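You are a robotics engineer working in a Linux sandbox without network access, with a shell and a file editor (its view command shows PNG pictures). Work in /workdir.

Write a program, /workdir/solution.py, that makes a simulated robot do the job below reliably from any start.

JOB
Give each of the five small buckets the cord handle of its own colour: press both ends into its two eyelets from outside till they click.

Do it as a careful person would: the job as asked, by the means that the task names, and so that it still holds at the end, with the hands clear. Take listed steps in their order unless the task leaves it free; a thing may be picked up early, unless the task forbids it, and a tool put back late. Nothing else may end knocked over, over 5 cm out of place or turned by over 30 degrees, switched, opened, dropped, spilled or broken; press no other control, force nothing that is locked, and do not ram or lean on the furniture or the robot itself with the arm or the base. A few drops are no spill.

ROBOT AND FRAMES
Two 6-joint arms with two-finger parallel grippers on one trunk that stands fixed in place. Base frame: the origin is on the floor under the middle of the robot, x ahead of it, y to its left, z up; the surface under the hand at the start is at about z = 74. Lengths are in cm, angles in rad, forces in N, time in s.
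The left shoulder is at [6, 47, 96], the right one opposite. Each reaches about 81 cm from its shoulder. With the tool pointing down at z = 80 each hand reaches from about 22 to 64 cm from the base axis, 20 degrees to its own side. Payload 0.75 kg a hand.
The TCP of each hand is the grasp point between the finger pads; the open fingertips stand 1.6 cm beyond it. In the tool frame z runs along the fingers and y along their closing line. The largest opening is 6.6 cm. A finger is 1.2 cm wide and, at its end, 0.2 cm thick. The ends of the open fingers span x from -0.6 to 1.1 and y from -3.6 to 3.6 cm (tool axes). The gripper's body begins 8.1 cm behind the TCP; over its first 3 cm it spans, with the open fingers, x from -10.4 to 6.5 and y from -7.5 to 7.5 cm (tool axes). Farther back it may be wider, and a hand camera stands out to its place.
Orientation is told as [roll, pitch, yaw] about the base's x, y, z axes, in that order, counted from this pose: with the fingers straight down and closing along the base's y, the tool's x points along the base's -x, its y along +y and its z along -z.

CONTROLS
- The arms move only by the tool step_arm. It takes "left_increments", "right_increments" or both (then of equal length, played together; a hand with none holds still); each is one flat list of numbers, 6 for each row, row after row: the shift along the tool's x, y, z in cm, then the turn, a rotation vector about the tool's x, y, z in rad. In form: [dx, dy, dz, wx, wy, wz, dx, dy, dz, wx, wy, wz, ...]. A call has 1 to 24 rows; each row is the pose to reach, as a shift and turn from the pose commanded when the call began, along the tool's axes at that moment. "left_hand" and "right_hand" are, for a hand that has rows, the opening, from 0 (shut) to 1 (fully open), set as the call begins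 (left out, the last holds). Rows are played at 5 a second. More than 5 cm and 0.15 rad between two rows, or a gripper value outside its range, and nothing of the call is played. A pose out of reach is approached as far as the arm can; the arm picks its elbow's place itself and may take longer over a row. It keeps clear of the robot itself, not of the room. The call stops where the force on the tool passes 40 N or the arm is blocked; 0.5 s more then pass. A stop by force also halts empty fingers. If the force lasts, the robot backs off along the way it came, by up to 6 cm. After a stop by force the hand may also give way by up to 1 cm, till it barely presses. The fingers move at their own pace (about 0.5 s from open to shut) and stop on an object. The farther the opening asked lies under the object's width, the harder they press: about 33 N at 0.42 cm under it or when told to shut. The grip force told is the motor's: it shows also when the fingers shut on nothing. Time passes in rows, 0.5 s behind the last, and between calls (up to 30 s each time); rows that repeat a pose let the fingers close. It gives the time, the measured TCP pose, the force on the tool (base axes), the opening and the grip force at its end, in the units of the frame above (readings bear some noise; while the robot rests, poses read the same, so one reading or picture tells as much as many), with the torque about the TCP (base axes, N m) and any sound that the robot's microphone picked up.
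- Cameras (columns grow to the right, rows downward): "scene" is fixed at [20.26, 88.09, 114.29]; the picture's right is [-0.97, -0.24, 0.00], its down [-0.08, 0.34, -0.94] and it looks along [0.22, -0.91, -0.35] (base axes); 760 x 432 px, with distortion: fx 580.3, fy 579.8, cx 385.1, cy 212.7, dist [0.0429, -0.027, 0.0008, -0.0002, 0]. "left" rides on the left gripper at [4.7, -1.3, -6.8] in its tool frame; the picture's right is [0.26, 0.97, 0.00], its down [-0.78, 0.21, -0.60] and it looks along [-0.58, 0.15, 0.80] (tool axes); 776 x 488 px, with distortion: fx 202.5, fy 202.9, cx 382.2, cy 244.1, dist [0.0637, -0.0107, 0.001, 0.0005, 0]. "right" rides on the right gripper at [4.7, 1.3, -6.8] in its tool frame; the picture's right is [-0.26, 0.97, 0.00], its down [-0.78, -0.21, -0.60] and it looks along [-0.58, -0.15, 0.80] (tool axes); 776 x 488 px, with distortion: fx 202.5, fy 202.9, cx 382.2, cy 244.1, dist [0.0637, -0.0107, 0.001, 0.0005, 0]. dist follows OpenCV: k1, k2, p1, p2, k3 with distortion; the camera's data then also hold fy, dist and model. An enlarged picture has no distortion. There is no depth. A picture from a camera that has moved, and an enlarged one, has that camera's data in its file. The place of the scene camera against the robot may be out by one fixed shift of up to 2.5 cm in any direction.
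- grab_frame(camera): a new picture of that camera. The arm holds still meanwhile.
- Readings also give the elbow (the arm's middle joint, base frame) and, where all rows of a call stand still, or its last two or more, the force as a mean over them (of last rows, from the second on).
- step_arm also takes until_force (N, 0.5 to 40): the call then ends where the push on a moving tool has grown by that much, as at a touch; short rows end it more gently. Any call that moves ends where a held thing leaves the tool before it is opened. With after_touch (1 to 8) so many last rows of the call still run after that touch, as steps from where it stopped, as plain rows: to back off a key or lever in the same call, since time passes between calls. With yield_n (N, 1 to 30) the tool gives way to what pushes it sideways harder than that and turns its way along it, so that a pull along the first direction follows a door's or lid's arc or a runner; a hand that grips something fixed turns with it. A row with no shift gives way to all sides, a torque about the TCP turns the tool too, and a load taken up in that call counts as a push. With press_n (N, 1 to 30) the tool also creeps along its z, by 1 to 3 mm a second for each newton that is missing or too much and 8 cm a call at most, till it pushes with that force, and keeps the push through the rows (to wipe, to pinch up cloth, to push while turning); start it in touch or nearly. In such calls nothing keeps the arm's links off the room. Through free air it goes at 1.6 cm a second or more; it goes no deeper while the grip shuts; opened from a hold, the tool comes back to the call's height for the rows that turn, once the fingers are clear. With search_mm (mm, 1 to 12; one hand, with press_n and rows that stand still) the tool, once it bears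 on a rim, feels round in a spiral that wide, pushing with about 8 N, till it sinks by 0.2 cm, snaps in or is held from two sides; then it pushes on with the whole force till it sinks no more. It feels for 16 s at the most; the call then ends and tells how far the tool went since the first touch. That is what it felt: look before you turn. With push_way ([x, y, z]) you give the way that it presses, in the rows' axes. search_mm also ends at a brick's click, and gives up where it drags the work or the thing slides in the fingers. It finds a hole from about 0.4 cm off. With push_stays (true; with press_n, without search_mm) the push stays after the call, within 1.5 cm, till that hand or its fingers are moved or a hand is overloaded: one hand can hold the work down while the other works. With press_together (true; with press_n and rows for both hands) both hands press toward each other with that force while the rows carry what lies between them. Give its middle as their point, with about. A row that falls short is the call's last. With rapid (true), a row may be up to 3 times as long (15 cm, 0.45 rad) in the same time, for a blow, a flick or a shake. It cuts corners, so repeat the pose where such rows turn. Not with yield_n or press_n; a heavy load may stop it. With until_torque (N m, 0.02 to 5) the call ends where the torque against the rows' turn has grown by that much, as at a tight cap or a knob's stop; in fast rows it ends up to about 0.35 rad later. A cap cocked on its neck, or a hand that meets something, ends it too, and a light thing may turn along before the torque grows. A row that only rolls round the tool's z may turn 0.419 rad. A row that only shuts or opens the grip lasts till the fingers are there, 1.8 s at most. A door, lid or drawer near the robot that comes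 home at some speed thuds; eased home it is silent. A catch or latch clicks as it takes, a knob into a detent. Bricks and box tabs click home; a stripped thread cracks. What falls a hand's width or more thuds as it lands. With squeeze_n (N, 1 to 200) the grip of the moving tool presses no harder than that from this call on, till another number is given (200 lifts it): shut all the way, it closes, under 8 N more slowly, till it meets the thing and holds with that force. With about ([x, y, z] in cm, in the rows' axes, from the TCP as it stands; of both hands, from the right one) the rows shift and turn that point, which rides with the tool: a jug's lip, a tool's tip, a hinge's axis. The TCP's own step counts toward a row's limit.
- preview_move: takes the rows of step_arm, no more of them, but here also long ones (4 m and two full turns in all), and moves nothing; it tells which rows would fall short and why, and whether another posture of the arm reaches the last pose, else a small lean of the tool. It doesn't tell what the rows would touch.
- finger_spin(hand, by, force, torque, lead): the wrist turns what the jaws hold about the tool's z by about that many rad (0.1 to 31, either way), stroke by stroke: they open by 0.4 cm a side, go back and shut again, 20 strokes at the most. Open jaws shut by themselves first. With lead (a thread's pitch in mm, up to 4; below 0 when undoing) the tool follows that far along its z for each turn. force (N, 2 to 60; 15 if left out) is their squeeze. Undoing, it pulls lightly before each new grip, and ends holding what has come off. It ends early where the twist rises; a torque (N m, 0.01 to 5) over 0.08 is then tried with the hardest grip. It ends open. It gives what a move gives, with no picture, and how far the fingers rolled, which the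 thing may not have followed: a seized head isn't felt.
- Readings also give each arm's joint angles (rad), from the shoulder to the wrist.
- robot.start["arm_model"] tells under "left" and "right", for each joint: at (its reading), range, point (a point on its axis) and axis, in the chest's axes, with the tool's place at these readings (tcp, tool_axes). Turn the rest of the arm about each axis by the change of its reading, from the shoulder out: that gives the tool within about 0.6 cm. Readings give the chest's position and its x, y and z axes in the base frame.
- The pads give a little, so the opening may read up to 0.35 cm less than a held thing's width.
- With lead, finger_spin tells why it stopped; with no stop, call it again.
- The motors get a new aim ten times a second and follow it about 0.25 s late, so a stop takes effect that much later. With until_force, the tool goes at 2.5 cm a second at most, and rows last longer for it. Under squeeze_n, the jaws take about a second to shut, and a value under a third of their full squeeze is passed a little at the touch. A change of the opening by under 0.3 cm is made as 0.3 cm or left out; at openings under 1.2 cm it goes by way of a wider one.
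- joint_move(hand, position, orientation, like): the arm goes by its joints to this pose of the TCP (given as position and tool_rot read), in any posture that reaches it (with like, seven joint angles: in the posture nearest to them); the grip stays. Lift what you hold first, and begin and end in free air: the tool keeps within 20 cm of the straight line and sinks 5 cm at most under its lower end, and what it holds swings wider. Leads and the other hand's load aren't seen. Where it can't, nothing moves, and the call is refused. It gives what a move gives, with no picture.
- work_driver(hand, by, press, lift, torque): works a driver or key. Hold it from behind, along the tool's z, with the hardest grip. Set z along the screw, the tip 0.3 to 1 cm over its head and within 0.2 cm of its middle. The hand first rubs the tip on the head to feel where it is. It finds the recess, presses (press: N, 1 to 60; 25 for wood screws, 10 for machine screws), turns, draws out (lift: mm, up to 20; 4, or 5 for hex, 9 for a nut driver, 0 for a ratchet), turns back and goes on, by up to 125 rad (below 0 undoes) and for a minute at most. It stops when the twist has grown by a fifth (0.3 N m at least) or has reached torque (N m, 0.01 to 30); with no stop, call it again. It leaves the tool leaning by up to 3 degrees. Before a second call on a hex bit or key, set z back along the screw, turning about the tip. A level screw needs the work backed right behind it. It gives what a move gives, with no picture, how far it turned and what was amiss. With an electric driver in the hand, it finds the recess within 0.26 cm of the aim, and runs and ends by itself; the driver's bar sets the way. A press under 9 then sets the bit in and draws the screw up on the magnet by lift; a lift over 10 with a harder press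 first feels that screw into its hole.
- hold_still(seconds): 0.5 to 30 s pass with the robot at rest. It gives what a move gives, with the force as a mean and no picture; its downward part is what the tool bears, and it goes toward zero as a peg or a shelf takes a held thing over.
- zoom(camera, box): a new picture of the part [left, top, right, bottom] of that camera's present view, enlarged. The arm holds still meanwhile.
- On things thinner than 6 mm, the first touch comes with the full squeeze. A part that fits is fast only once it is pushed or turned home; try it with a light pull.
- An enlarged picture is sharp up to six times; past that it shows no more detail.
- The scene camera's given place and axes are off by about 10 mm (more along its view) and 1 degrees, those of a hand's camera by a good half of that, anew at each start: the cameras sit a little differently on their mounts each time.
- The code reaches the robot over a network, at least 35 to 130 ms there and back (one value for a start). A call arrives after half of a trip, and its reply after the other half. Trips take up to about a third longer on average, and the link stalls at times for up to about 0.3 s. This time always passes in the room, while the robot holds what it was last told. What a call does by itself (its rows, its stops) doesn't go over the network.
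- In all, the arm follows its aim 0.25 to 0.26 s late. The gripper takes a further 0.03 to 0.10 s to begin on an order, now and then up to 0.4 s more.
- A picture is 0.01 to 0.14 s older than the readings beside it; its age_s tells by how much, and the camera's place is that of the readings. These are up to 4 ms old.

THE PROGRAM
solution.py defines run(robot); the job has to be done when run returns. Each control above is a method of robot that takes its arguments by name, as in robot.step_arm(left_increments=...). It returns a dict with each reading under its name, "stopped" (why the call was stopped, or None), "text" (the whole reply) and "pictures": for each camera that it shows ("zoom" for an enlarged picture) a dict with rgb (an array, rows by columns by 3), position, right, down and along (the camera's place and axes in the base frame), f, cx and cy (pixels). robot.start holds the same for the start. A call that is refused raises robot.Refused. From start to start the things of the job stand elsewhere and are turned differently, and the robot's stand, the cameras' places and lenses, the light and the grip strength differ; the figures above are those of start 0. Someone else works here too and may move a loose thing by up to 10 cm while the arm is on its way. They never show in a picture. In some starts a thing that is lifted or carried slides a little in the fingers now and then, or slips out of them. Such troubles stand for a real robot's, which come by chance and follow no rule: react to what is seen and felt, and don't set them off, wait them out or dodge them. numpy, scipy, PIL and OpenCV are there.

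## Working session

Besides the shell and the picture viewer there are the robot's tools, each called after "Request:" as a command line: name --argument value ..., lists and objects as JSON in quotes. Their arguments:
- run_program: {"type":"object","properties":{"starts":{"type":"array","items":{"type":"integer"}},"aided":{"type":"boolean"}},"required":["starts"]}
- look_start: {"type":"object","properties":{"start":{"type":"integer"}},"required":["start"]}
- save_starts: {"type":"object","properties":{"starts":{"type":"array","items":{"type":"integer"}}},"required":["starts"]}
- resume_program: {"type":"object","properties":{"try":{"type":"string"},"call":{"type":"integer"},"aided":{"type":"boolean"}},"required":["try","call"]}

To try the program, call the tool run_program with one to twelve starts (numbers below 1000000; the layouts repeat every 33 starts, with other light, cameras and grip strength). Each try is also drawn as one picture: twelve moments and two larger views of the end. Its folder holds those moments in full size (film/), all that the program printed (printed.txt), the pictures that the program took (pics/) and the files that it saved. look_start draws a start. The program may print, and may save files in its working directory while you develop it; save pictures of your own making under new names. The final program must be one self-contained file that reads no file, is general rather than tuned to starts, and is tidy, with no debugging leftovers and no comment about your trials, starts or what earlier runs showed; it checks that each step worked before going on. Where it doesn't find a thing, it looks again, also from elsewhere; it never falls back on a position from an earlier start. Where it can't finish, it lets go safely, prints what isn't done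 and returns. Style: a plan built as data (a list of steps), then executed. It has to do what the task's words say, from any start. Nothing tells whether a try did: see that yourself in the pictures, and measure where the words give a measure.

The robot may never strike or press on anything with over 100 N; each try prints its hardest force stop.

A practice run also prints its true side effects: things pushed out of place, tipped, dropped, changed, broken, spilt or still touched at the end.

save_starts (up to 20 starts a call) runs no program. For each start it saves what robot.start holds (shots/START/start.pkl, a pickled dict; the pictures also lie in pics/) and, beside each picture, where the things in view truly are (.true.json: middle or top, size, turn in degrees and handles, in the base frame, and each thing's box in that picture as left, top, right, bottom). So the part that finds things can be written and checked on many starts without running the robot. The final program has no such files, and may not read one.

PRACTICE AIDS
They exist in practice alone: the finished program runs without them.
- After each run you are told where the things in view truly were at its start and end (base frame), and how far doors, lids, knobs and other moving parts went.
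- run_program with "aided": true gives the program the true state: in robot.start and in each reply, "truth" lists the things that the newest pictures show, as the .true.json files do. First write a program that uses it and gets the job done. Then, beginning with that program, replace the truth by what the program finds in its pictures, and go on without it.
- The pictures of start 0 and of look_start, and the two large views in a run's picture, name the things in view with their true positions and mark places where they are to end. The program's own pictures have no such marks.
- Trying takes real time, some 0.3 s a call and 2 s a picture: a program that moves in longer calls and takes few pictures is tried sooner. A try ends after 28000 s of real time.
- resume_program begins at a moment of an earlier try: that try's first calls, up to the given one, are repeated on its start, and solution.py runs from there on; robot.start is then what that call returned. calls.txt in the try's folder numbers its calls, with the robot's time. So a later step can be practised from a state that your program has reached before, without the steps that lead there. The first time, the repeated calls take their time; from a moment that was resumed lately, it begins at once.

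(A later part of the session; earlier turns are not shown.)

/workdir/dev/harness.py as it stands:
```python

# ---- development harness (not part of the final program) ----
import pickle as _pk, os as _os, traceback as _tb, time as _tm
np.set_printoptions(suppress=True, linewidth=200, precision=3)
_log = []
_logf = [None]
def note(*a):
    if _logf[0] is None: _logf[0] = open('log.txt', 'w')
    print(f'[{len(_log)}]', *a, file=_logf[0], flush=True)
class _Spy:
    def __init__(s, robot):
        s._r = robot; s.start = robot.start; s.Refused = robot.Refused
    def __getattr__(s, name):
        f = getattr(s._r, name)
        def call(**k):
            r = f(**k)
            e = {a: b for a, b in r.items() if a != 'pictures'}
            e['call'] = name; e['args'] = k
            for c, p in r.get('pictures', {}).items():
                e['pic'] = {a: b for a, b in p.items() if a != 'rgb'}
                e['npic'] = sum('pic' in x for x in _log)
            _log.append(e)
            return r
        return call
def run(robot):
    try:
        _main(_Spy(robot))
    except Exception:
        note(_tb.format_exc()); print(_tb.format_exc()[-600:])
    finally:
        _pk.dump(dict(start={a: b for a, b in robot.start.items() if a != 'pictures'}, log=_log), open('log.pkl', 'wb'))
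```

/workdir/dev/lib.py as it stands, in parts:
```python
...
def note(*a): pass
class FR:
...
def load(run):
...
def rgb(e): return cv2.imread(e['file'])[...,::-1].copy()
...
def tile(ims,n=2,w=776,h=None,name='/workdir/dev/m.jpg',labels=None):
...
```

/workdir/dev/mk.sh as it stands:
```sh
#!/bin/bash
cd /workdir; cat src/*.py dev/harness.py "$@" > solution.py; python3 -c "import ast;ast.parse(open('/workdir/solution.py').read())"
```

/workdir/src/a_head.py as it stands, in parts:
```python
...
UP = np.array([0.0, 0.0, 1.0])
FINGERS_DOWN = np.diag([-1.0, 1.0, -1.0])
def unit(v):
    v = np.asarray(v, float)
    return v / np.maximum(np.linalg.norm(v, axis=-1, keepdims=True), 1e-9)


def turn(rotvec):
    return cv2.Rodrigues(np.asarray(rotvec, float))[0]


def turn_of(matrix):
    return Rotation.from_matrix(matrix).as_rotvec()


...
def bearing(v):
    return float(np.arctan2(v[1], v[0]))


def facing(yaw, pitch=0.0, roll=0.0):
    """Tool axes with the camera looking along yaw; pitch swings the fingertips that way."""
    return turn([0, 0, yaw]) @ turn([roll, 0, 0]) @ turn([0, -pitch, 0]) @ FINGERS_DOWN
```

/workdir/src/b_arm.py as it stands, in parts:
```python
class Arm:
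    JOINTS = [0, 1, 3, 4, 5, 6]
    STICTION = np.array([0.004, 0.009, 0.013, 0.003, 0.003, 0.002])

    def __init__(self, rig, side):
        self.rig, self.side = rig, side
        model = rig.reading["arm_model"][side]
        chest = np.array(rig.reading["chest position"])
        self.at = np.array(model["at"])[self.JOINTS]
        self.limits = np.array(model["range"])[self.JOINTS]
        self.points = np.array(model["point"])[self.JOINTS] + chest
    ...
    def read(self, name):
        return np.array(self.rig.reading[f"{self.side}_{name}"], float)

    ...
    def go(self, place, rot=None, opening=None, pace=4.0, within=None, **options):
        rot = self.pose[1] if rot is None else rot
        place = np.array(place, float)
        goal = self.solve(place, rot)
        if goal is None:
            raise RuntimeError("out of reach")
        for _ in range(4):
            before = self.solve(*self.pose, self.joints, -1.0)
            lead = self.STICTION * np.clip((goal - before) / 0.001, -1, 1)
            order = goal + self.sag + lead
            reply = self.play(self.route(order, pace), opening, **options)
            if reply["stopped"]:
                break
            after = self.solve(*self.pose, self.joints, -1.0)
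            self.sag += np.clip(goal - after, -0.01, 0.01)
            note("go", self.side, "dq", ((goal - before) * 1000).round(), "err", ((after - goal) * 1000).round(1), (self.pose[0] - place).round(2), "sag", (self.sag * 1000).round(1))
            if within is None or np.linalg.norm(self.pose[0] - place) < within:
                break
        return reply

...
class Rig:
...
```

```bash
cd /workdir; cat $(ls -d runs/* | tail -1)/log.txt
```

```text
[1] go left dq [   22.    99.   417.    -0.  -529. -1547.] err [ 2.5 -3.9  7.5 -1.   0.   4.1] [-0.23  0.1  -0.03] sag [-2.5  3.9 -7.5  1.  -0.  -4.1]
[1] arr 3.0 [ 1. 13.  6. -0. -3. -6.] [ 2. 13.  7. -0. -5. -7.] [34.77 20.1  85.97]
[2] zero 3.9 [ 0. 12.  5.  1. -3. -5.] [ 0. 12.  5. -0. -3. -3.] [34.73 20.1  85.92]
[3] zero 4.7 [ 0. 11.  5.  0. -3. -4.] [ 0. 12.  5. -0. -3. -3.] [34.72 20.1  85.9 ]
[4] zero 5.6 [ 0. 12.  4.  0. -2. -4.] [ 0. 12.  5.  1. -2. -3.] [34.7  20.11 85.88]
[5] zero 6.4 [-0. 12.  3.  0. -2. -4.] [ 0. 12.  5.  1. -2. -3.] [34.68 20.12 85.87]
[6] hold 7.6 [-0. 12.  3. -0. -2. -3.] [ 0. 12.  3.  1. -2. -3.] [34.66 20.12 85.85]
[7] hold 8.7 [-1. 11.  4.  1. -4. -3.] [ 0. 10.  3.  1. -2. -3.] [34.65 20.13 85.83]
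[8] hold 9.9 [ 0. 10.  3.  1. -2. -2.] [ 0. 10.  3.  1. -2. -3.] [34.66 20.15 85.79]
[9] exact0 10.8 [ 0. 10.  3.  1. -2. -2.] [ 0. 10.  3.  1. -2. -3.] [34.66 20.15 85.77]
[10] exact0 11.7 [-0. 10.  2.  1. -1. -2.] [ 0. 10.  3.  1. -2. -3.] [34.65 20.15 85.76]
[11] exact0 12.7 [-0. 10.  2.  1. -1. -2.] [ 0. 10.  3.  1. -2. -3.] [34.64 20.16 85.75]
[12] grip 13.7 [-1.  9.  2.  2.  1. -4.] [-0. 10.  2.  1.  2. -3.] [34.68 20.14 85.74]
[13] grip 14.8 [-1.  9.  2. -0.  0. -5.] [-0. 10.  2. -0.  2. -3.] [34.64 20.11 85.72]
[14] grip 15.6 [-1.  9.  2. -0.  1. -6.] [-0.  8.  2. -0.  2. -3.] [34.63 20.11 85.72]
[15] x 16.5 [-1. 11. -2. -1.  3. -2.] [-2. 10. -1. -0.  3. -2.] [34.65 20.14 85.71]
[16] x 17.4 [-1. 12. -5. -1.  2. -2.] [-1. 12. -4. -0.  4. -2.] [34.67 20.21 85.67]
[17] x 18.2 [-3. 14. -8. -1.  3. -3.] [-3. 12. -5. -0.  1. -3.] [34.68 20.21 85.68]
[18] x 19.1 [-3. 13. -6. -1.  2. -3.] [-2. 12. -6. -0.  1. -3.] [34.81 20.2  85.68]
[19] rz 19.9 [-2. 10. -4. -1.  0. -1.] [-2. 10. -4. -0.  1. -2.] [34.84 20.22 85.62]
[20] rz 20.8 [-2.  9. -3. -1.  0. -5.] [-2. 10. -4. -0.  1. -6.] [34.86 20.21 85.62]
[21] rz 21.8 [-2. 10. -3.  1.  1. -3.] [-2.  8. -3.  1.  1. -1.] [34.88 20.19 85.65]
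[22] rz 22.6 [-2. 10. -4. -0.  3. -3.] [-2.  8. -3. -0.  2. -2.] [34.91 20.19 85.64]
[23] rz3 23.9 [-2. 10. -3.  3.  2. -3.] [-2.  8. -3.  1.  2. -3.] [34.94 20.2  85.64]
[24] rz3 25.1 [-2.  9. -2.  3.  2. -7.] [-2.  8. -1.  1.  2. -7.] [34.96 20.18 85.65]
[25] rz3 26.4 [ -2.   8.   1.   3.   1. -12.] [ -2.   8.  -1.   1.   2. -11.] [34.99 20.14 85.66]
[26] rz3 27.6 [ -3.   9.  -1.   4.   3. -12.] [-2.  8. -1.  3.  2. -9.] [35.   20.15 85.65]
[27] exactx 28.5 [ -4.   7.   2.   4.   2. -12.] [ -4.   7.   2.   3.   1. -10.] [35.   20.16 85.65]
[28] exactx 29.4 [ -6.   5.   3.   4.   1. -11.] [ -6.   3.   3.   3.   0. -12.] [34.94 20.21 85.6 ]
[29] exactx 30.2 [ -6.   4.   4.   3.   1. -10.] [ -6.   1.   6.   3.  -1. -10.] [34.99 20.29 85.58]
[30] exactx 31.1 [ -5.   1.   6.   4.  -1. -10.] [ -6.  -1.   7.   3.  -2. -10.] [35.   20.4  85.52]
```

```bash
cd /workdir/dev; cat > t2.py <<'E'
from lib import *
d=load('005_start33'); P=d['pics']
ids=[0,3,4,8,9,10,20,21,22]
tile([rgb(P[i]) for i in ids],3,600,labels=ids)
for i in ids: print(i,P[i]['read']['left_grip_width'],P[i]['read']['right_grip_width'],P[i]['pic']['f'],P[i]['pic']['cx'],P[i]['pic']['cy'],rgb(P[i]).shape)
E
python3 t2.py
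```

```text
0 6.6 6.6 202.5 382.2 244.1 (488, 776, 3)
3 6.6 6.6 202.5 382.2 244.1 (488, 776, 3)
4 6.6 6.6 202.5 382.2 244.1 (488, 776, 3)
8 6.6 6.6 712.7 378.7 326.6 (487, 776, 3)
9 2.99 6.6 712.7 378.7 326.6 (487, 776, 3)
10 1.21 6.6 712.7 378.7 326.6 (487, 776, 3)
20 6.6 6.6 712.7 378.7 326.6 (487, 776, 3)
21 6.6 2.99 712.7 378.7 326.6 (487, 776, 3)
22 6.6 1.21 712.7 378.7 326.6 (487, 776, 3)
```

View /workdir/dev/m.jpg

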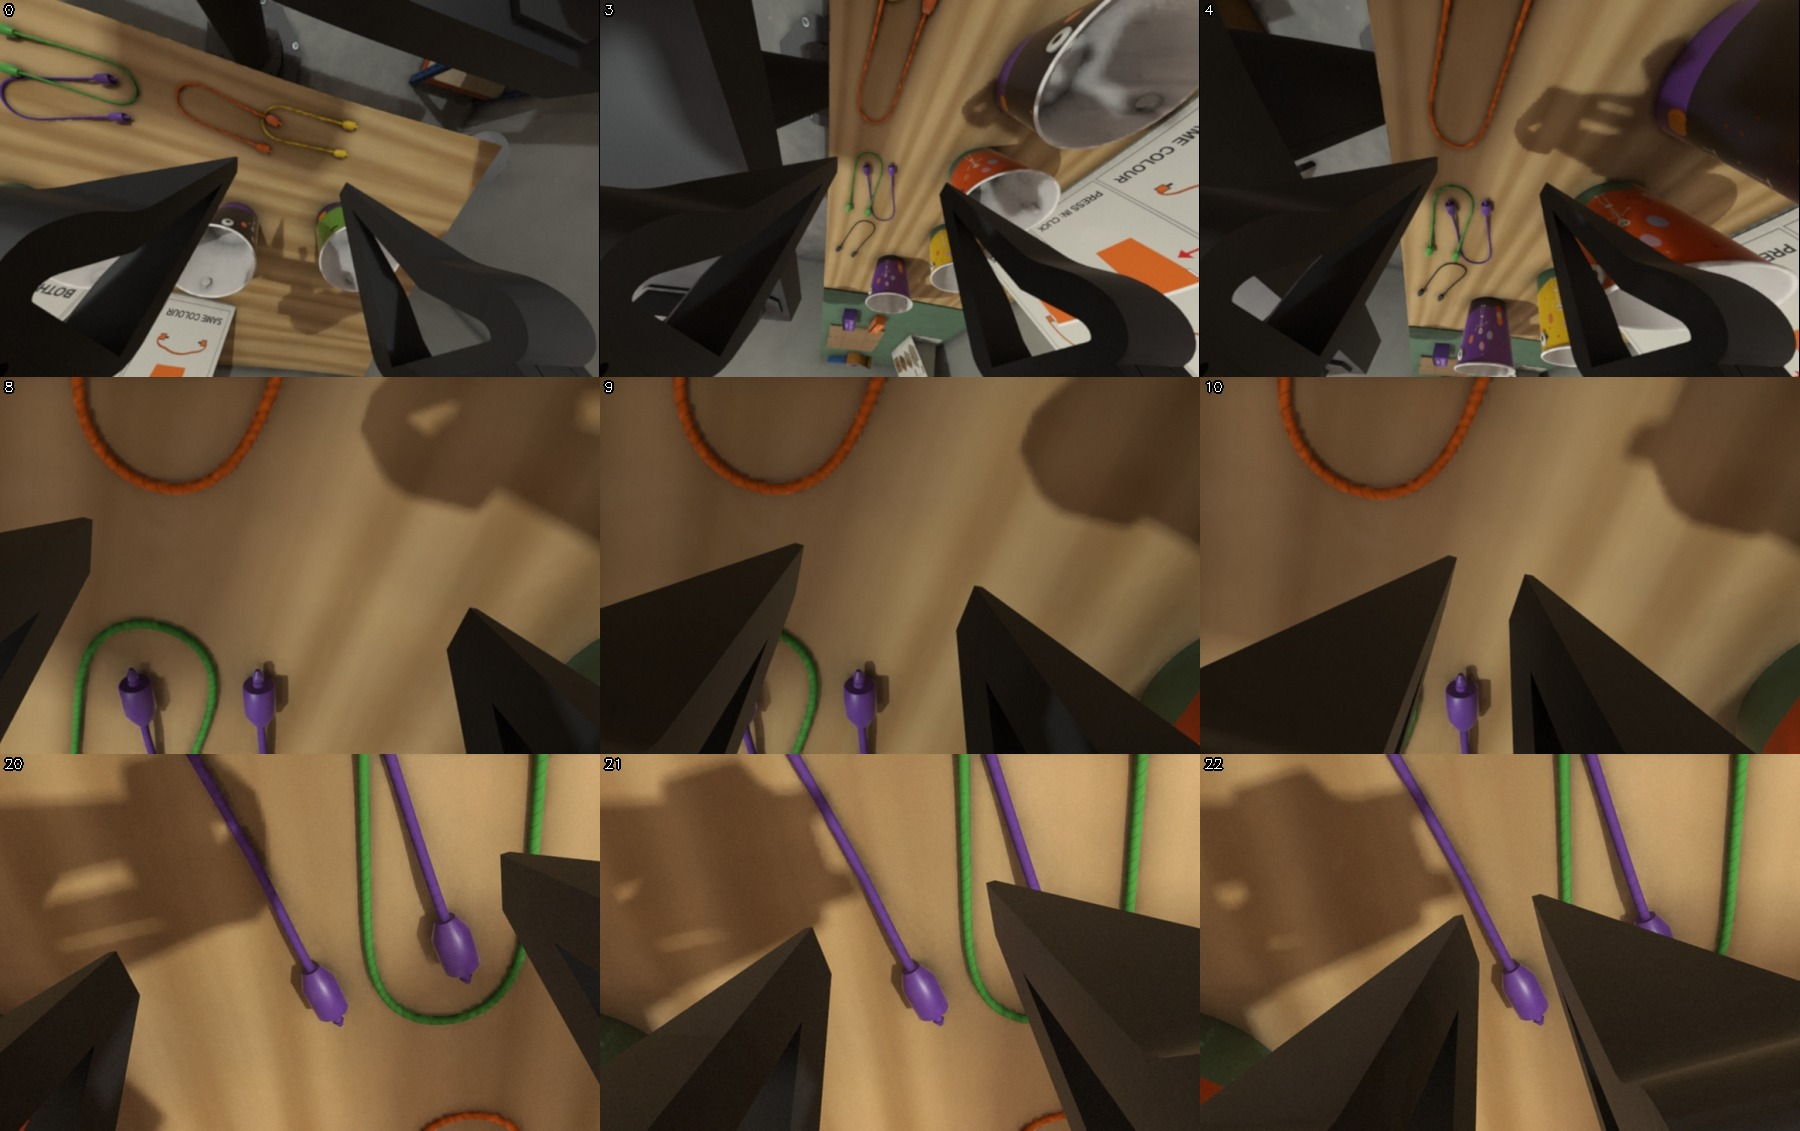

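```bash
cd /workdir/dev; cat > t3.py <<'E'
from lib import *
def mount(e,side):
    r=e['read']; R=Rotation.from_euler('xyz',r[side+'_tool_rot']).as_matrix()@FINGERS_DOWN; p=e['pic']
    return R.T@(p['position']-np.array(r[side+'_position'])), turn(turn_of(R.T@np.array([p['right'],p['down'],p['along']]).T))
def verts(sh,w,s):
    xa,xb,t,xa2,xb2,yi,xa3,yo,y0=sh
    v=np.array([[xa,y0,1.6],[-xb,y0,1.6],[xa,t,1.6],[-xb,t,1.6],[xa2,yi,-1.5],[-xb2,yi,-1.5],[xa3,yo,-1.5],[-xb2,yo,-1.5]])
    v[:,1]=s*(v[:,1]+w/2); return v
def proj(v,c,R,p): x=(v-c)@R; return x[:,:2]/x[:,2:]*p['f']+[p['cx'],p['cy']]
def sd(uv,pts):
    h=cv2.convexHull(uv.astype(np.float32),returnPoints=False)[:,0]; a=uv[h]; b=np.roll(a,-1,0); t=unit(b-a); n=np.c_[t[:,1],-t[:,0]]
    if ((a.mean(0)-a)*n).sum(1).mean()>0:n=-n
    return ((pts[:,None]-a)*n).sum(2).max(1)
D=[];M=[]
for run in ('005_start0','005_start33','005_start66'):
    P=load(run)['pics']
    for side,ids in (('left',(8,9,10)),('right',(20,21,22))):
        M.append(mount(P[ids[0]],side))
        for i in ids:
            e=P[i]; im=rgb(e).astype(np.float32); g=cv2.GaussianBlur(im,(0,0),1).max(2)
            lo=cv2.erode(g,np.ones((9,9)));hi=cv2.dilate(g,np.ones((9,9)))
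            m=np.where(hi-lo>30,(g<(lo+hi)/2)&(lo<75),g<75); m=ndimage.binary_opening(m,iterations=1)
            lab,n=ndimage.label(m); big=np.argsort(-np.bincount(lab.ravel())[1:])[:2]+1
            big=sorted(big,key=lambda b:np.nonzero(lab==b)[1].mean())
            for s,b in zip((-1,1),big):
                c=max(cv2.findContours((lab==b).astype(np.uint8),0,1)[0],key=len)[:,0].astype(float)
                tip=c[c[:,1].argmin()]; c=c[(np.linalg.norm(c-tip,axis=1)<150)&(c[:,0]>2)&(c[:,0]<773)][::3]
                D.append((len(M)-1,e,s,e['read'][side+'_grip_width'],c,tip))
sh0=np.array([.6,.6,.2,1,.6,0,1,1.5,0])
def cam(x,k): return M[k][0]+x[9+6*k:12+6*k], turn(x[12+6*k:15+6*k])@M[k][1]
def res(x,first=False):
    r=[(x[:9]-sh0)*[1,1,1,1,1,1,1,1,1],[(x[0]-x[1])*300],x[9:]*np.tile([2,2,2,100,100,100],6)*3]
    for k,e,s,w,c,tip in D:
        uv=proj(verts(x[:9],w,s),*cam(x,k),e['pic'])
        r.append((uv[0]-tip)*.5 if first else sd(uv,c)+.5)
    if first: r.append((x[:9]-sh0)*1000)
    return np.concatenate(r)
x=least_squares(res,np.r_[sh0,np.zeros(36)],args=(True,),loss='soft_l1').x
o=least_squares(res,x,loss='soft_l1',max_nfev=40); o=least_squares(res,o.x,loss='cauchy',max_nfev=40); x=o.x
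print(x[:9],np.median(abs(o.fun)),np.mean(abs(o.fun)<1.5)); print(x[9:].reshape(-1,6)*[1,1,1,57,57,57]); print([cam(x,k)[0].round(2) for k in range(6)])
ims=[]
for j in (0,4,6,10,30,34):
    im=rgb(D[j][1])
    for k,e,s,w,c,tip in D[j:j+2]:
        uv=proj(verts(x[:9],w,s),*cam(x,k),e['pic']); cv2.polylines(im,[cv2.convexHull(uv.round().astype(np.int32))],True,(0,255,255),1)
    ims.append(im)
tile(ims,3,600)
E
python3 t3.py
```

```text
[ 0.423  1.149  0.156  1.369 -0.121  0.317  1.074  1.488  0.006] 5.1745602484140445 0.3729060451565914
[[  0.743   0.01   -0.665   0.144  -0.015  -0.267]
 [ -1.511  -1.408  -0.167  -8.256   2.662  13.19 ]
 [  0.165   0.068   0.167   0.275   0.476  -0.021]
 [  0.084  -0.521   1.862  -5.194 -16.876  10.447]
 [ -0.059  -0.225   1.049   1.165   0.385   0.043]
 [ -1.836   0.063   0.751   0.107  -5.419   0.438]]
[array([ 5.46, -1.3 , -7.46]), array([ 3.2 , -0.22, -6.91]), array([ 4.93, -1.15, -6.61]), array([ 4.88,  0.77, -4.89]), array([ 4.63, -1.51, -5.71]), array([ 2.84,  1.36, -5.99])]
```

View /workdir/dev/m.jpg

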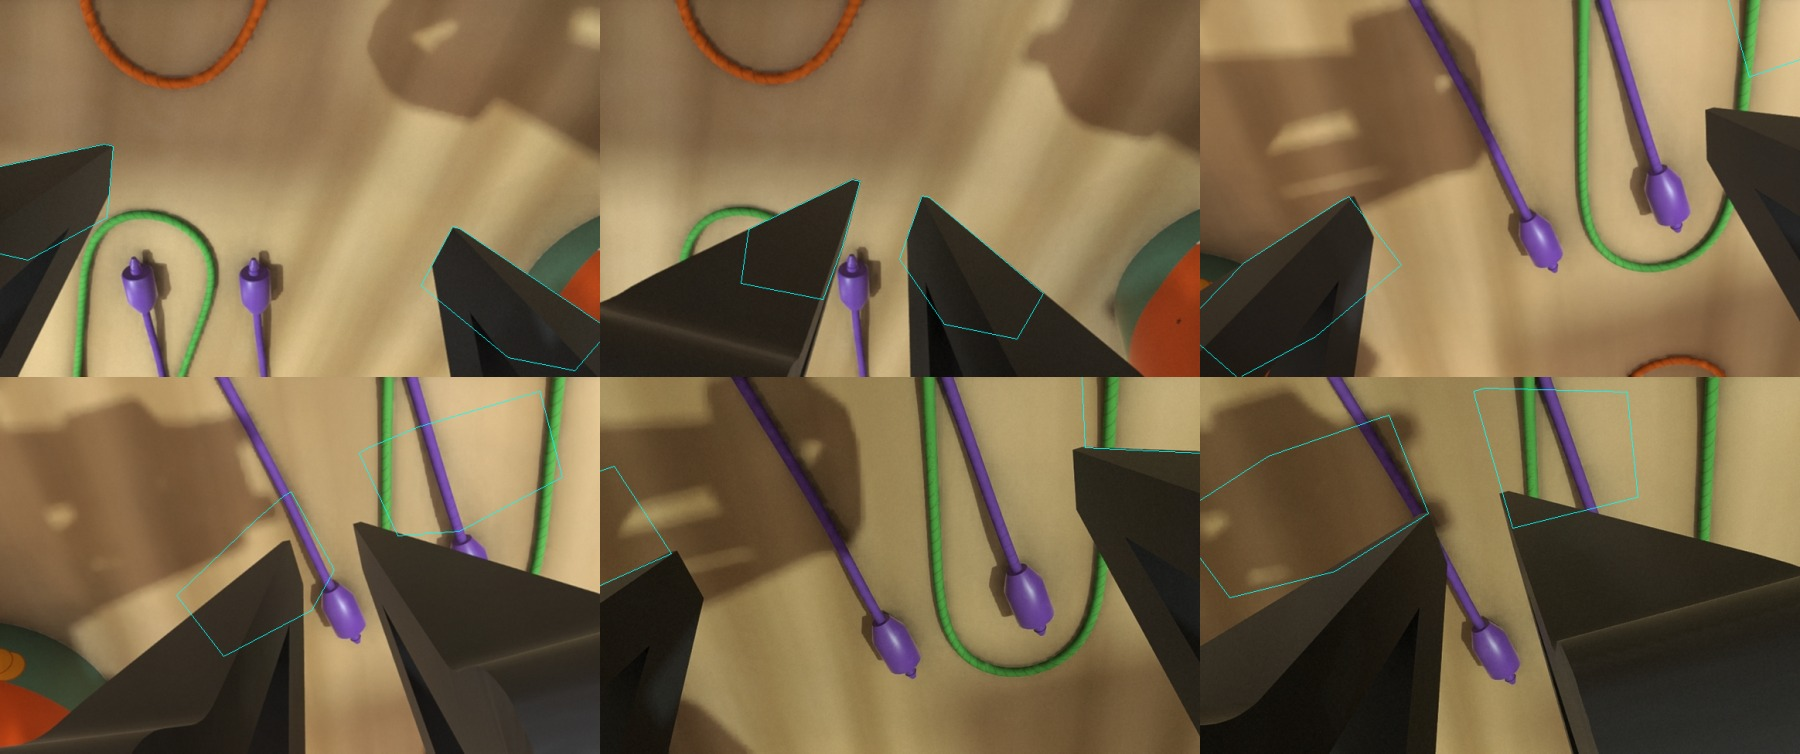

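```bash
cd /workdir; cat > src/c_view.py <<'E'

class View:
    """A picture and the camera that took it."""

    def __init__(self, picture, place, axes):
        self.rgb = np.asarray(picture["rgb"], np.float32)
        self.place, self.axes = place, axes
        self.focal = np.array([picture["f"], picture.get("fy", picture["f"])], float)
        self.middle = np.array([picture["cx"], picture["cy"]], float)
        self.dist = np.array(picture.get("dist", np.zeros(5)), float)
        self.size = np.array(self.rgb.shape[1::-1])

    def pixels(self, points):
        local = (np.asarray(points, float) - self.place) @ self.axes
        flat = local[..., :2] / np.maximum(local[..., 2:], 1e-3)
        if self.dist.any():
            k1, k2, p1, p2, _ = self.dist
            x, y = flat[..., 0], flat[..., 1]
            r2 = np.minimum(x * x + y * y, 5.0)
            gain = 1 + k1 * r2 + k2 * r2 * r2 + 2 * (p1 * np.clip(y, -3, 3) + p2 * np.clip(x, -3, 3))
            flat = np.stack([x * gain + p2 * r2, y * gain + p1 * r2], -1)
        return flat * self.focal + self.middle

    def rays(self, pixels):
        flat = (np.asarray(pixels, float) - self.middle) / self.focal
        if self.dist.any():
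            flat = cv2.undistortPoints(flat.reshape(-1, 1, 2), np.eye(3), self.dist).reshape(flat.shape)
        return unit(np.concatenate([flat, np.ones_like(flat[..., :1])], -1) @ self.axes.T)

    def on_plane(self, pixels, level, normal=UP):
        rays = self.rays(pixels)
        return self.place + rays * ((level - self.place @ normal) / (rays @ normal))[..., None]

    def shows(self, pixels, border=2):
        return ((pixels > border) & (pixels < self.size - 1 - border)).all(-1)


def sample(image, pixels):
    """Interpolated values of an image at an array of pixel places."""
    flat = np.clip(pixels, -1e4, 1e4).reshape(-1, 2).astype(np.float32)
    padded = np.resize(flat, (-(-len(flat) // 1024), 1024, 2))
    values = cv2.remap(image, padded, None, cv2.INTER_LINEAR, borderMode=cv2.BORDER_REPLICATE)
    return values.reshape((-1,) + image.shape[2:])[:len(flat)].reshape(pixels.shape[:-1] + image.shape[2:])


def blur(image, sigma):
    return cv2.GaussianBlur(image.astype(np.float32), (0, 0), sigma)


def across(tangents):
    return unit(np.stack([tangents[..., 1], -tangents[..., 0]], -1))


def nearest_edges(image, pixels, normals, reach):
    """Where the image falls off most steeply along each outward normal, and how steeply."""
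    steps = np.arange(-reach - 1.0, reach + 1.01, 0.5)
    values = sample(image, pixels[:, None] + normals[:, None] * steps[:, None])
    fall = values[:, :-4] - values[:, 4:]
    if fall.ndim == 3:
        fall = np.linalg.norm(fall, axis=2)
    steps = steps[2:-2]
    best = (fall * (1 - 0.4 * (steps / reach) ** 2)).argmax(1)
    strength = fall[np.arange(len(best)), best]
    peak = np.maximum(fall - 0.6 * strength[:, None], 1e-9) * (np.abs(steps - steps[best, None]) < 2.1)
    return pixels + normals * ((peak @ steps) / peak.sum(1))[:, None], strength

E
cd dev; cat > t3.py <<'E'
from lib import *
def mount(e,side):
    r=e['read']; R=Rotation.from_euler('xyz',r[side+'_tool_rot']).as_matrix()@FINGERS_DOWN; p=e['pic']
    return R.T@(p['position']-np.array(r[side+'_position'])), turn(turn_of(R.T@np.array([p['right'],p['down'],p['along']]).T))
def edges(sh,w,cy):
    xa,t,xb2,yi,xa3,yo,y0=sh
    A=[];T=[]
    for s in (-1,1):
        v=np.array([[xa3,yo,-1.],[xa,t,1.6],[xa,y0,1.6],[-xa,y0,1.6],[-xb2,yi,-1.]]); v[:,1]=s*(v[:,1]+w/2)
        for k,n in enumerate((12,1,5,12)):
            if k>1 and w/2<s*cy+1: continue
            u=(np.arange(n)+.5)/n; A.append(v[k]+u[:,None]*(v[k+1]-v[k])); T.append(np.tile(-s*unit(v[k+1]-v[k]),(n,1)))
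    return np.vstack(A),np.vstack(T)
D=[];M=[];X=[]
sh0=np.array([.6,.2,.6,0,1,1.3,0])
for run in ('005_start0','005_start33','005_start66'):
    P=load(run)['pics']
    for side,ids in (('left',(8,9,10)),('right',(20,21,22))):
        M.append(mount(P[ids[0]],side))
        for i in ids:
            e=P[i]; v=View(dict(e['pic'],rgb=rgb(e)),*M[-1]); im=blur(v.rgb,.7); f=-np.sqrt(2*im.max(2)-im.min(2)+10)
            w=e['read'][side+'_grip_width']; D.append([len(M)-1,v,w,f])
            if i==ids[0]:
                A,T=edges(sh0,w,M[-1][0][1]); n=across(v.pixels(A+.01*T)-v.pixels(A))
                G=np.mgrid[-1.5:1.5:.12,-1.5:1.5:.12,-1.5:1.5:.12].reshape(3,-1).T
                uv=v.pixels(A-G[:,None]); fb=blur(f,4)
                sc=np.minimum(sample(fb,uv-7*n)-sample(fb,uv+7*n),3).mean(1); X.append(np.r_[G[sc.argmax()],0,0,0])
x=np.r_[sh0,np.concatenate(X)]
def cam(x,k): return M[k][0]+x[7+6*k:10+6*k], turn(x[10+6*k:13+6*k])@M[k][1]
def out(x,d):
    k,v,w,f=d; v.place,v.axes=cam(x,k); A,T=edges(x[:7],w,M[k][0][1]); uv=v.pixels(A); return uv,across(v.pixels(A+.01*T)-uv)
for reach in (20,10,5,3):
    tg=[]
    for d in D: uv,n=out(x,d); tg.append((nearest_edges(d[3],uv,n,reach)[0],n))
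    def res(x): return np.concatenate([(x[:7]-sh0)*2,x[7:]*np.tile([3,3,3,150,150,150],6)]+[((out(x,d)[0]-t)*n).sum(1) for d,(t,n) in zip(D,tg)])
    o=least_squares(res,x,loss='soft_l1',max_nfev=30); x=o.x
print(x[:7],np.median(abs(o.fun)),np.mean(abs(o.fun)<1)); print(x[7:].reshape(-1,6)*[1,1,1,57,57,57]); print([cam(x,k)[0].round(2) for k in range(6)])
ims=[]
for j in (0,2,3,5,15,17):
    im=D[j][1].rgb.copy()
    for u in out(x,D[j])[0]: cv2.circle(im,tuple(u.round().astype(int)),2,(0,255,255),-1)
    ims.append(im)
tile(ims,3,400)
E
python3 t3.py
```

```text
[ 0.498  0.156  1.413  0.252  1.019  1.317 -0.001] 0.2497127934035049 0.9325353645266594
[[ 0.793 -0.043 -0.632 -0.07   0.035 -0.424]
 [ 0.334 -0.553 -0.826 -0.355  0.068  0.299]
 [ 0.22   0.044  0.191  0.141  0.553 -0.064]
 [-0.244 -0.238  0.026  0.021 -0.563  0.584]
 [ 0.008 -0.256  1.074  0.999  0.373 -0.047]
 [-0.76   0.077  0.037 -0.292 -0.218  0.138]]
[array([ 5.51, -1.35, -7.42]), array([ 5.04,  0.63, -7.57]), array([ 4.98, -1.17, -6.59]), array([ 4.56,  1.05, -6.72]), array([ 4.7 , -1.54, -5.69]), array([ 3.92,  1.38, -6.7 ])]
```

View /workdir/dev/m.jpg

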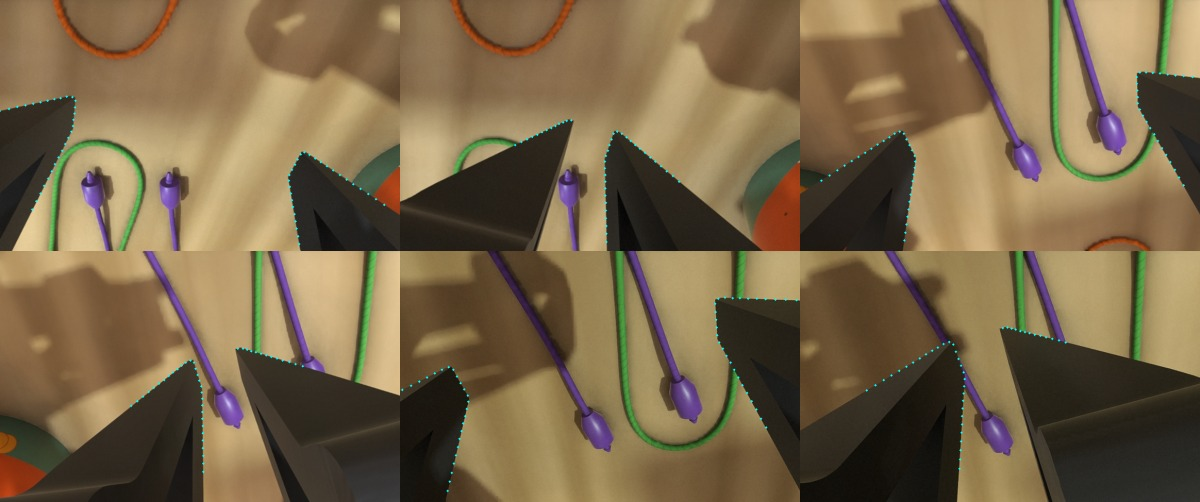

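```bash
cd /workdir/dev; cat > t4.py <<'E'
from lib import *
ims=[]
for run in ('005_start0','005_start33','005_start66'):
    P=load(run)['pics']
    for ids in ((0,1,2,5,6,7),(12,13,14,17,18,19)):
        o=np.full((400,400,3),128,np.uint8)
        for i in ids:
            e=P[i]; p=e['pic']; v=View(dict(p,rgb=rgb(e)),p['position'],np.array([p['right'],p['down'],p['along']]).T)
            G=np.mgrid[27:41:.1,-35:38:.1,74.3:74.4].reshape(3,-1).T; uv=v.pixels(G); uv=uv[v.shows(uv)&(uv[:,1]<190)]
            if len(uv)<100: continue
            c=sample(blur(v.rgb,.6),uv); L=np.log(c+12); ab=np.c_[L[:,0]-L[:,1],L[:,1]-L[:,2]]; m=np.median(ab,0)
            xy=np.clip((ab-m)*[160,110]+200,0,399).astype(int); o[xy[:,1],xy[:,0]]=c
        print(run,m,np.median(c,0))
        for k in np.arange(-1.5,1.6,.5): cv2.line(o,(int(200+160*k),0),(int(200+160*k),400),(160,160,160)); cv2.line(o,(0,int(200+110*k)),(400,int(200+110*k)),(160,160,160))
        ims.append(o)
tile(ims,3,400,400)
E
python3 t4.py
```

```text
005_start0 [0.147 0.306] [161.637 141.735 101.807]
005_start0 [0.141 0.297] [168.297 144.952 104.03 ]
005_start33 [0.234 0.358] [122.717  92.943  62.286]
005_start33 [0.223 0.37 ] [145.459 118.543  80.254]
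005_start66 [0.183 0.383] [174.708 145.608  94.218]
005_start66 [0.128 0.36 ] [142.192 125.444  83.496]
```

View /workdir/dev/m.jpg

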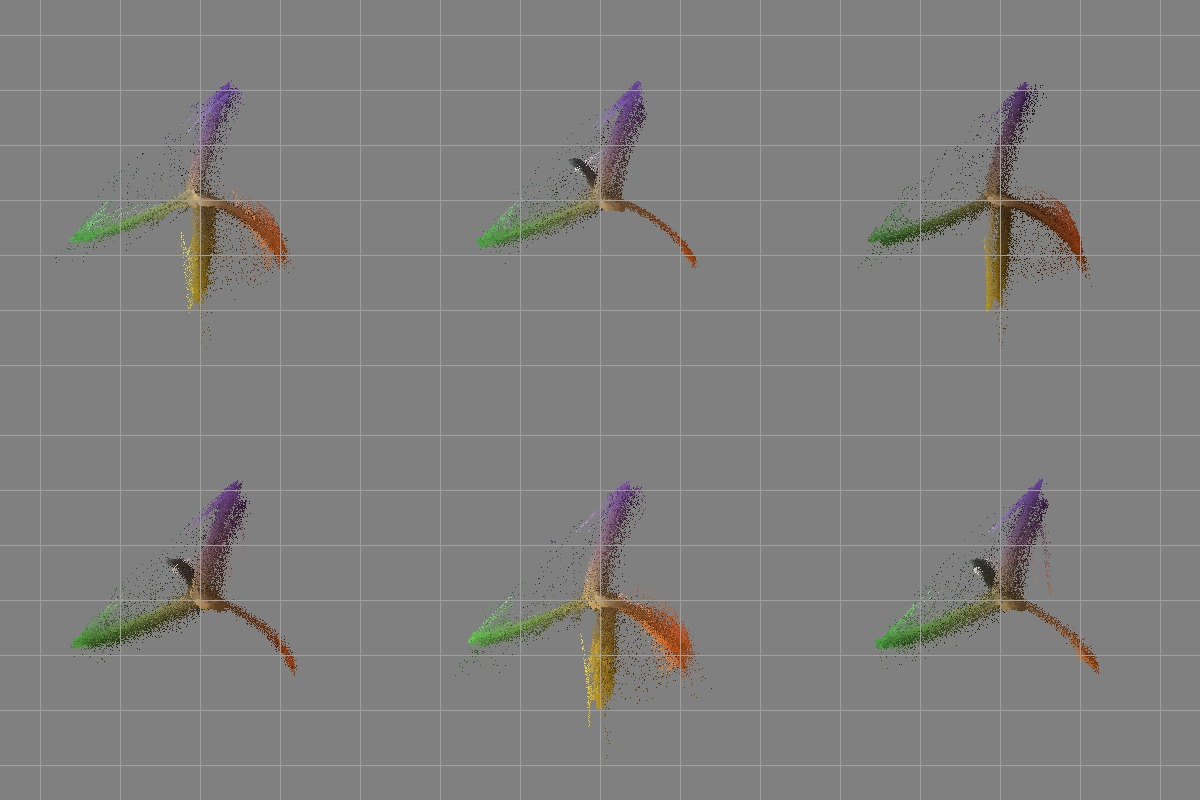

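```bash
cd /workdir/dev; cat >> lib.py <<'E'
def toolpose(e,side):
    r=e['read'] if 'read' in e else e
    return np.array(r[side+'_position']),Rotation.from_euler('xyz',r[side+'_tool_rot']).as_matrix()@FINGERS_DOWN
def mount0(e,side):
    t,R=toolpose(e,side); p=e['pic']
    return R.T@(p['position']-t), turn(turn_of(R.T@np.array([p['right'],p['down'],p['along']]).T))
def dots(im,uv,c=(0,255,255),r=1):
    for u in np.asarray(uv).reshape(-1,2):
        if np.isfinite(u).all() and abs(u).max()<5000: cv2.circle(im,tuple(u.round().astype(int)),r,c,-1)
E
cat > t5.py <<'E'
from lib import *
T=[t for t in json.load(open('../shots/0/pics/000_scene.true.json'))['things'] if t['name']=='cord end']
cols=dict(green=(-.7,.35),black=None,orange=(.5,.4),yellow=(0,.8),purple=(.17,-.95))
E=np.array([t['centre'] for t in T]); E[:,2]=74.65
E[:,1]-=np.array([-1,-1,-1,-1,1,1,1,1,1,1])*.25
Bk=np.array([[46.2,38.6],[51.1,17.9],[51.5,3.0],[44.5,-33.7]])
MM=np.array([[0.793,-0.043,-0.632],[.334,-.553,-.826],[.22,.044,.191],[-.244,-.238,.026],[.008,-.256,1.074],[-.76,.077,.037]])
k=0;ims=[]
for run in ('005_start0','005_start33','005_start66'):
    d=load(run);P=d['pics']; rig=Rig(FR(d['start']))
    for side,ids in (('left',range(8)),('right',range(12,20))):
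        arm=getattr(rig,side)
        for i in ids:
            e=P[i]; t,R=toolpose(e,side); c,A=mount0(e,side); c=c+MM[k]
            v=View(dict(e['pic'],rgb=rgb(e)),t+R@c,R@A); im=blur(v.rgb,.6); L=np.log(im+12); ab=np.dstack([L[...,0]-L[...,1],L[...,1]-L[...,2]])-[.18,.35]
            def setp(x): Rn=turn(x[3:])@R; v.place,v.axes=t+x[:3]+Rn@c,Rn@A
            G=np.mgrid[20:45:.1,-40:45:.1,74.65:74.7][...,0].transpose(1,2,0); uv=v.pixels(G); o=sample(ab,uv)*v.shows(uv)[...,None]
            obs=[]
            for ci,(n,q) in enumerate(cols.items()):
                if q is None: continue
                q=np.array(q); m=((o@q)/(q@q)>.55)&(unit(o)@unit(q)>.93)
                m=cv2.morphologyEx(m.astype(np.uint8),cv2.MORPH_OPEN,cv2.getStructuringElement(2,(9,9))); nn,lab,st,cen=cv2.connectedComponentsWithStats(m)
                pts=np.array([[20+cy*.1,-40+cx*.1,74.65] for (cx,cy),s in zip(cen[1:],st[1:]) if 150<s[4]<600])
                if len(pts)==2:
                    pts=pts[np.argsort(pts[:,0])]; obs+=[(E[2*ci+j],v.pixels(pts[j])) for j in range(2)]
            if len(obs)<4: continue
            W=np.array([o[0] for o in obs]);U=np.array([o[1] for o in obs])
            def r0(x): setp(x); return np.r_[(v.pixels(W)-U).ravel(),x[:3]*1,x[3:]*5]
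            x=least_squares(r0,np.zeros(6),loss='soft_l1').x
            an=np.linspace(0,6.28,40,endpoint=False); C=np.vstack([np.c_[b[0]+5.9*np.cos(an),b[1]+5.9*np.sin(an),an*0+84.6] for b in Bk]); Tn=np.tile(np.c_[-np.sin(an),np.cos(an),an*0],(4,1))
            f=np.sqrt(im.min(2))
            for reach in (10,6,3,2):
                setp(x); uv=v.pixels(C); n=-across(v.pixels(C+.01*Tn)-uv); tg,s=nearest_edges(f,uv,n,reach); ok=v.shows(uv,5)&(s>1)&(sample(f,tg-n*1.5)>9)&(v.place[2]>89)
                o=least_squares(lambda x:np.r_[r0(x),((v.pixels(C)-tg)*n).sum(1)[ok]*.7],x,loss='cauchy');x=o.x
            setp(x); az=bearing(t-arm.shoulder); Z=turn([0,0,az])
            print(run[4:],side,i%12,len(obs),ok.sum(),'%.2f'%np.median(abs(o.fun)),'armframe dp',(Z.T@x[:3]).round(1),'rot',(Z.T@x[3:]*57.3).round(1),'tool dp',(R.T@x[:3]).round(1),'rot',(R.T@x[3:]*57.3).round(1))
        k+=1
E
python3 t5.py
```

```text
start0 left 0 4 45 0.64 armframe dp [0.4 0.2 0.6] rot [-3.1  2.1  1.3] tool dp [-0.2 -0.1 -0.7] rot [ 1.5  3.6 -0.9]
start0 left 1 4 105 0.55 armframe dp [-0.1  0.8  0.2] rot [-2.5  1.7  1.3] tool dp [ 0.7  0.5 -0.2] rot [ 2.9 -0.8 -1.3]
start0 left 3 4 73 0.39 armframe dp [-0.1  1.1  0.4] rot [-3.1  1.9  0.8] tool dp [ 0.7  0.8 -0.4] rot [ 3.7 -0.3 -0.7]
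start0 left 4 4 50 0.71 armframe dp [-0.6  0.2  0.4] rot [-0.6  0.6  1.8] tool dp [ 0.6 -0.2 -0.4] rot [ 0.9  0.2 -1.8]
start0 left 6 6 46 0.50 armframe dp [-0.5  0.3  0.5] rot [-2.9  0.9  0.7] tool dp [ 0.1  0.5 -0.5] rot [ 1.   2.8 -0.7]
start0 left 7 4 31 0.26 armframe dp [0.4 0.2 1. ] rot [-3.2 -0.3  1.3] tool dp [ 0.2 -0.4 -1. ] rot [-2.2  2.3 -1.3]
start0 right 0 4 23 0.14 armframe dp [ 0.  -0.7 -0.2] rot [-2.   0.4  4.4] tool dp [-0.5 -0.5  0. ] rot [ 3.1 -0.9 -3.7]
start0 right 1 6 131 0.46 armframe dp [ 0.3 -1.  -0.1] rot [-2.9  0.8  4.9] tool dp [ 0.5 -0.9  0.1] rot [ 1.3  2.6 -4.9]
start0 right 3 6 77 0.46 armframe dp [ 0.9 -0.6  0.3] rot [-2.7  1.2  4.2] tool dp [-0.4 -1.  -0.3] rot [ 1.5  2.6 -4.2]
start0 right 4 6 59 0.41 armframe dp [-0.  -0.5  0.4] rot [-2.9  0.9  5.3] tool dp [ 0.3 -0.4 -0.4] rot [ 1.7  2.4 -5.3]
start0 right 5 8 0 0.26 armframe dp [ 0.5 -0.3 -0.1] rot [-3.6  0.3  5.2] tool dp [ 0.5 -0.3  0.1] rot [-2.   3.  -5.2]
start33 left 0 4 38 0.31 armframe dp [0.3 0.2 0.5] rot [-3.1  2.8  0.3] tool dp [-0.2 -0.1 -0.6] rot [ 0.8  4.1 -0.1]
start33 left 2 4 33 0.17 armframe dp [ 0.5 -0.1  0.3] rot [-3.5  1.5  0.6] tool dp [ 0.3 -0.4 -0.3] rot [-3.1  2.1 -0.6]
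start33 left 3 4 65 0.41 armframe dp [-0.1  1.   0.4] rot [-2.8  2.5  0.5] tool dp [ 0.7  0.7 -0.4] rot [ 3.8  0.3 -0.4]
start33 left 4 4 30 0.30 armframe dp [-0.5  0.3  0.2] rot [-0.9  1.1  1.2] tool dp [ 0.6 -0.1 -0.2] rot [ 1.4  0.3 -1.2]
start33 left 5 4 0 0.63 armframe dp [-4.6  3.5 -6.1] rot [-39.8  11.1  13.4] tool dp [ 0.9 -5.6  6.2] rot [ -9.3 -40.4 -12.9]
start33 left 6 6 32 0.39 armframe dp [-0.2 -0.1  0.3] rot [-3.   1.4  0.9] tool dp [ 0.2  0.1 -0.3] rot [ 0.7  3.2 -0.9]
start33 left 7 4 27 0.25 armframe dp [0.4 0.2 1. ] rot [-3.5 -1.   1.5] tool dp [ 0.2 -0.4 -1. ] rot [-2.   3.  -1.4]
start33 right 0 4 37 0.21 armframe dp [-0.3 -0.8 -0.4] rot [-2.8 -1.5  5.1] tool dp [-0.3 -0.8  0.3] rot [ 2.8 -2.9 -4.5]
start33 right 1 6 139 0.52 armframe dp [ 0.4 -0.9 -0.1] rot [-2.8 -0.1  4.6] tool dp [ 0.4 -0.9  0.1] rot [ 1.9  2.  -4.6]
start33 right 3 4 84 0.42 armframe dp [ 1.  -0.7  0.3] rot [-2.4  0.5  3.9] tool dp [-0.4 -1.2 -0.3] rot [ 1.6  1.9 -3.9]
start33 right 4 8 64 0.43 armframe dp [ 0.3 -0.3  0.3] rot [-2.7  0.   4.9] tool dp [-0.  -0.4 -0.3] rot [ 2.2  1.6 -4.9]
start33 right 5 6 0 0.32 armframe dp [ 0.6 -0.4 -0.1] rot [-2.3  0.   4.6] tool dp [ 0.6 -0.3  0.1] rot [-1.1  2.  -4.6]
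start66 left 0 6 37 0.30 armframe dp [0.3 0.  0.4] rot [-3.3  1.8  0.6] tool dp [-0.2 -0.2 -0.5] rot [ 1.6  3.5 -0.1]
start66 left 1 4 116 0.53 armframe dp [-0.2  0.6  0.3] rot [-2.7  3.   1. ] tool dp [ 0.6  0.2 -0.3] rot [ 4.  -0.1 -1. ]
start66 left 3 4 63 0.40 armframe dp [-0.3  0.8  0.4] rot [-3.6  2.8  0.4] tool dp [ 0.7  0.5 -0.4] rot [ 4.6  0.1 -0.4]
start66 left 4 4 34 0.32 armframe dp [-0.3  0.6 -0. ] rot [-3.1  1.9  0. ] tool dp [0.6 0.3 0. ] rot [ 3.6 -0.3 -0. ]
start66 left 7 4 22 0.26 armframe dp [0.5 0.3 0.8] rot [-2.6 -0.6  1.3] tool dp [ 0.1 -0.6 -0.8] rot [-1.5  2.2 -1.3]
start66 right 0 4 39 0.21 armframe dp [-0.4 -0.8 -0.5] rot [-2.2 -1.6  5.6] tool dp [-0.4 -0.9  0.4] rot [ 2.5 -2.6 -5.1]
start66 right 1 8 142 0.54 armframe dp [ 0.3 -0.8 -0. ] rot [-2.9  0.4  5. ] tool dp [ 0.4 -0.7  0. ] rot [ 1.6  2.4 -5. ]
start66 right 3 8 90 0.42 armframe dp [ 0.5 -0.5  0.4] rot [-2.9  0.7  4.2] tool dp [-0.1 -0.7 -0.4] rot [ 2.   2.3 -4.2]
start66 right 4 6 49 0.59 armframe dp [ 0.  -0.4  0.4] rot [-2.5  0.5  5.5] tool dp [ 0.2 -0.4 -0.4] rot [ 1.8  1.9 -5.5]
start66 right 7 4 33 0.37 armframe dp [ 0.3 -0.2  0.7] rot [-2.5 -1.5  5.3] tool dp [ 0.1  0.4 -0.7] rot [-2.8 -0.4 -5.4]
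```

```bash
cd /workdir; python3 - <<'E'
s=open('src/b_arm.py').read()
s=s.replace("STICTION = np.array([0.004, 0.009, 0.013, 0.003, 0.003, 0.002])","STICTION = np.array([0.0025, 0.018, 0.006, 0.001, 0.001, 0.001])")
s=s.replace("self.sag += np.clip(goal - after, -0.01, 0.01)","self.sag += 0.4 * np.clip(goal - after, -0.02, 0.02)")
open('src/b_arm.py','w').write(s)
E
cat > dev/e1.py <<'E'
def _main(robot):
    rig=Rig(robot); L,R=rig.left,rig.right
    R.go([30,-40,100],facing(0))
    def snap(a): robot.grab_frame(camera=a.side)
    rng=np.random.default_rng(1)
    for a,s in ((L,1),(R,-1)):
        poses=[([42,30,103],0,.45,0),([42,10,103],0,.45,0),([37,10,102],0,0,0),([37,32,102],0,0,0),([40,38,97],-1.57,0,0)]
        poses+=[([36,10,93],y,0,0) for y in (-3.6,-3,-2.4,-1.9,-1.57,-1.2,-.6,0,.6,1.2,1.8,.6,-.6,-1.57,-2.4)]
        poses+=[([38,9,92],-1.57,p,r) for p,r in ((.1,0),(.2,0),(.35,0),(-.1,0),(-.25,0),(0,.15),(0,-.15),(0,0))]
        poses+=[([40,25,92],-1,0,0),([45,40,92],0,0,0)]
        for p,yaw,pit,ro in poses:
            p=np.array(p,float)*[1,s,1]
            try: a.go(p,facing(s*yaw,pit,s*ro))
            except RuntimeError: note('skip',p,yaw,pit,ro)
            snap(a)
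        a.go([35,20*s,97],facing(-1.57*s)); robot.zoom(camera=a.side,box=[280,150,490,290])
        a.go([30,40*s,100],facing(0))
E
dev/mk.sh dev/e1.py
```

```text
(no output)
```

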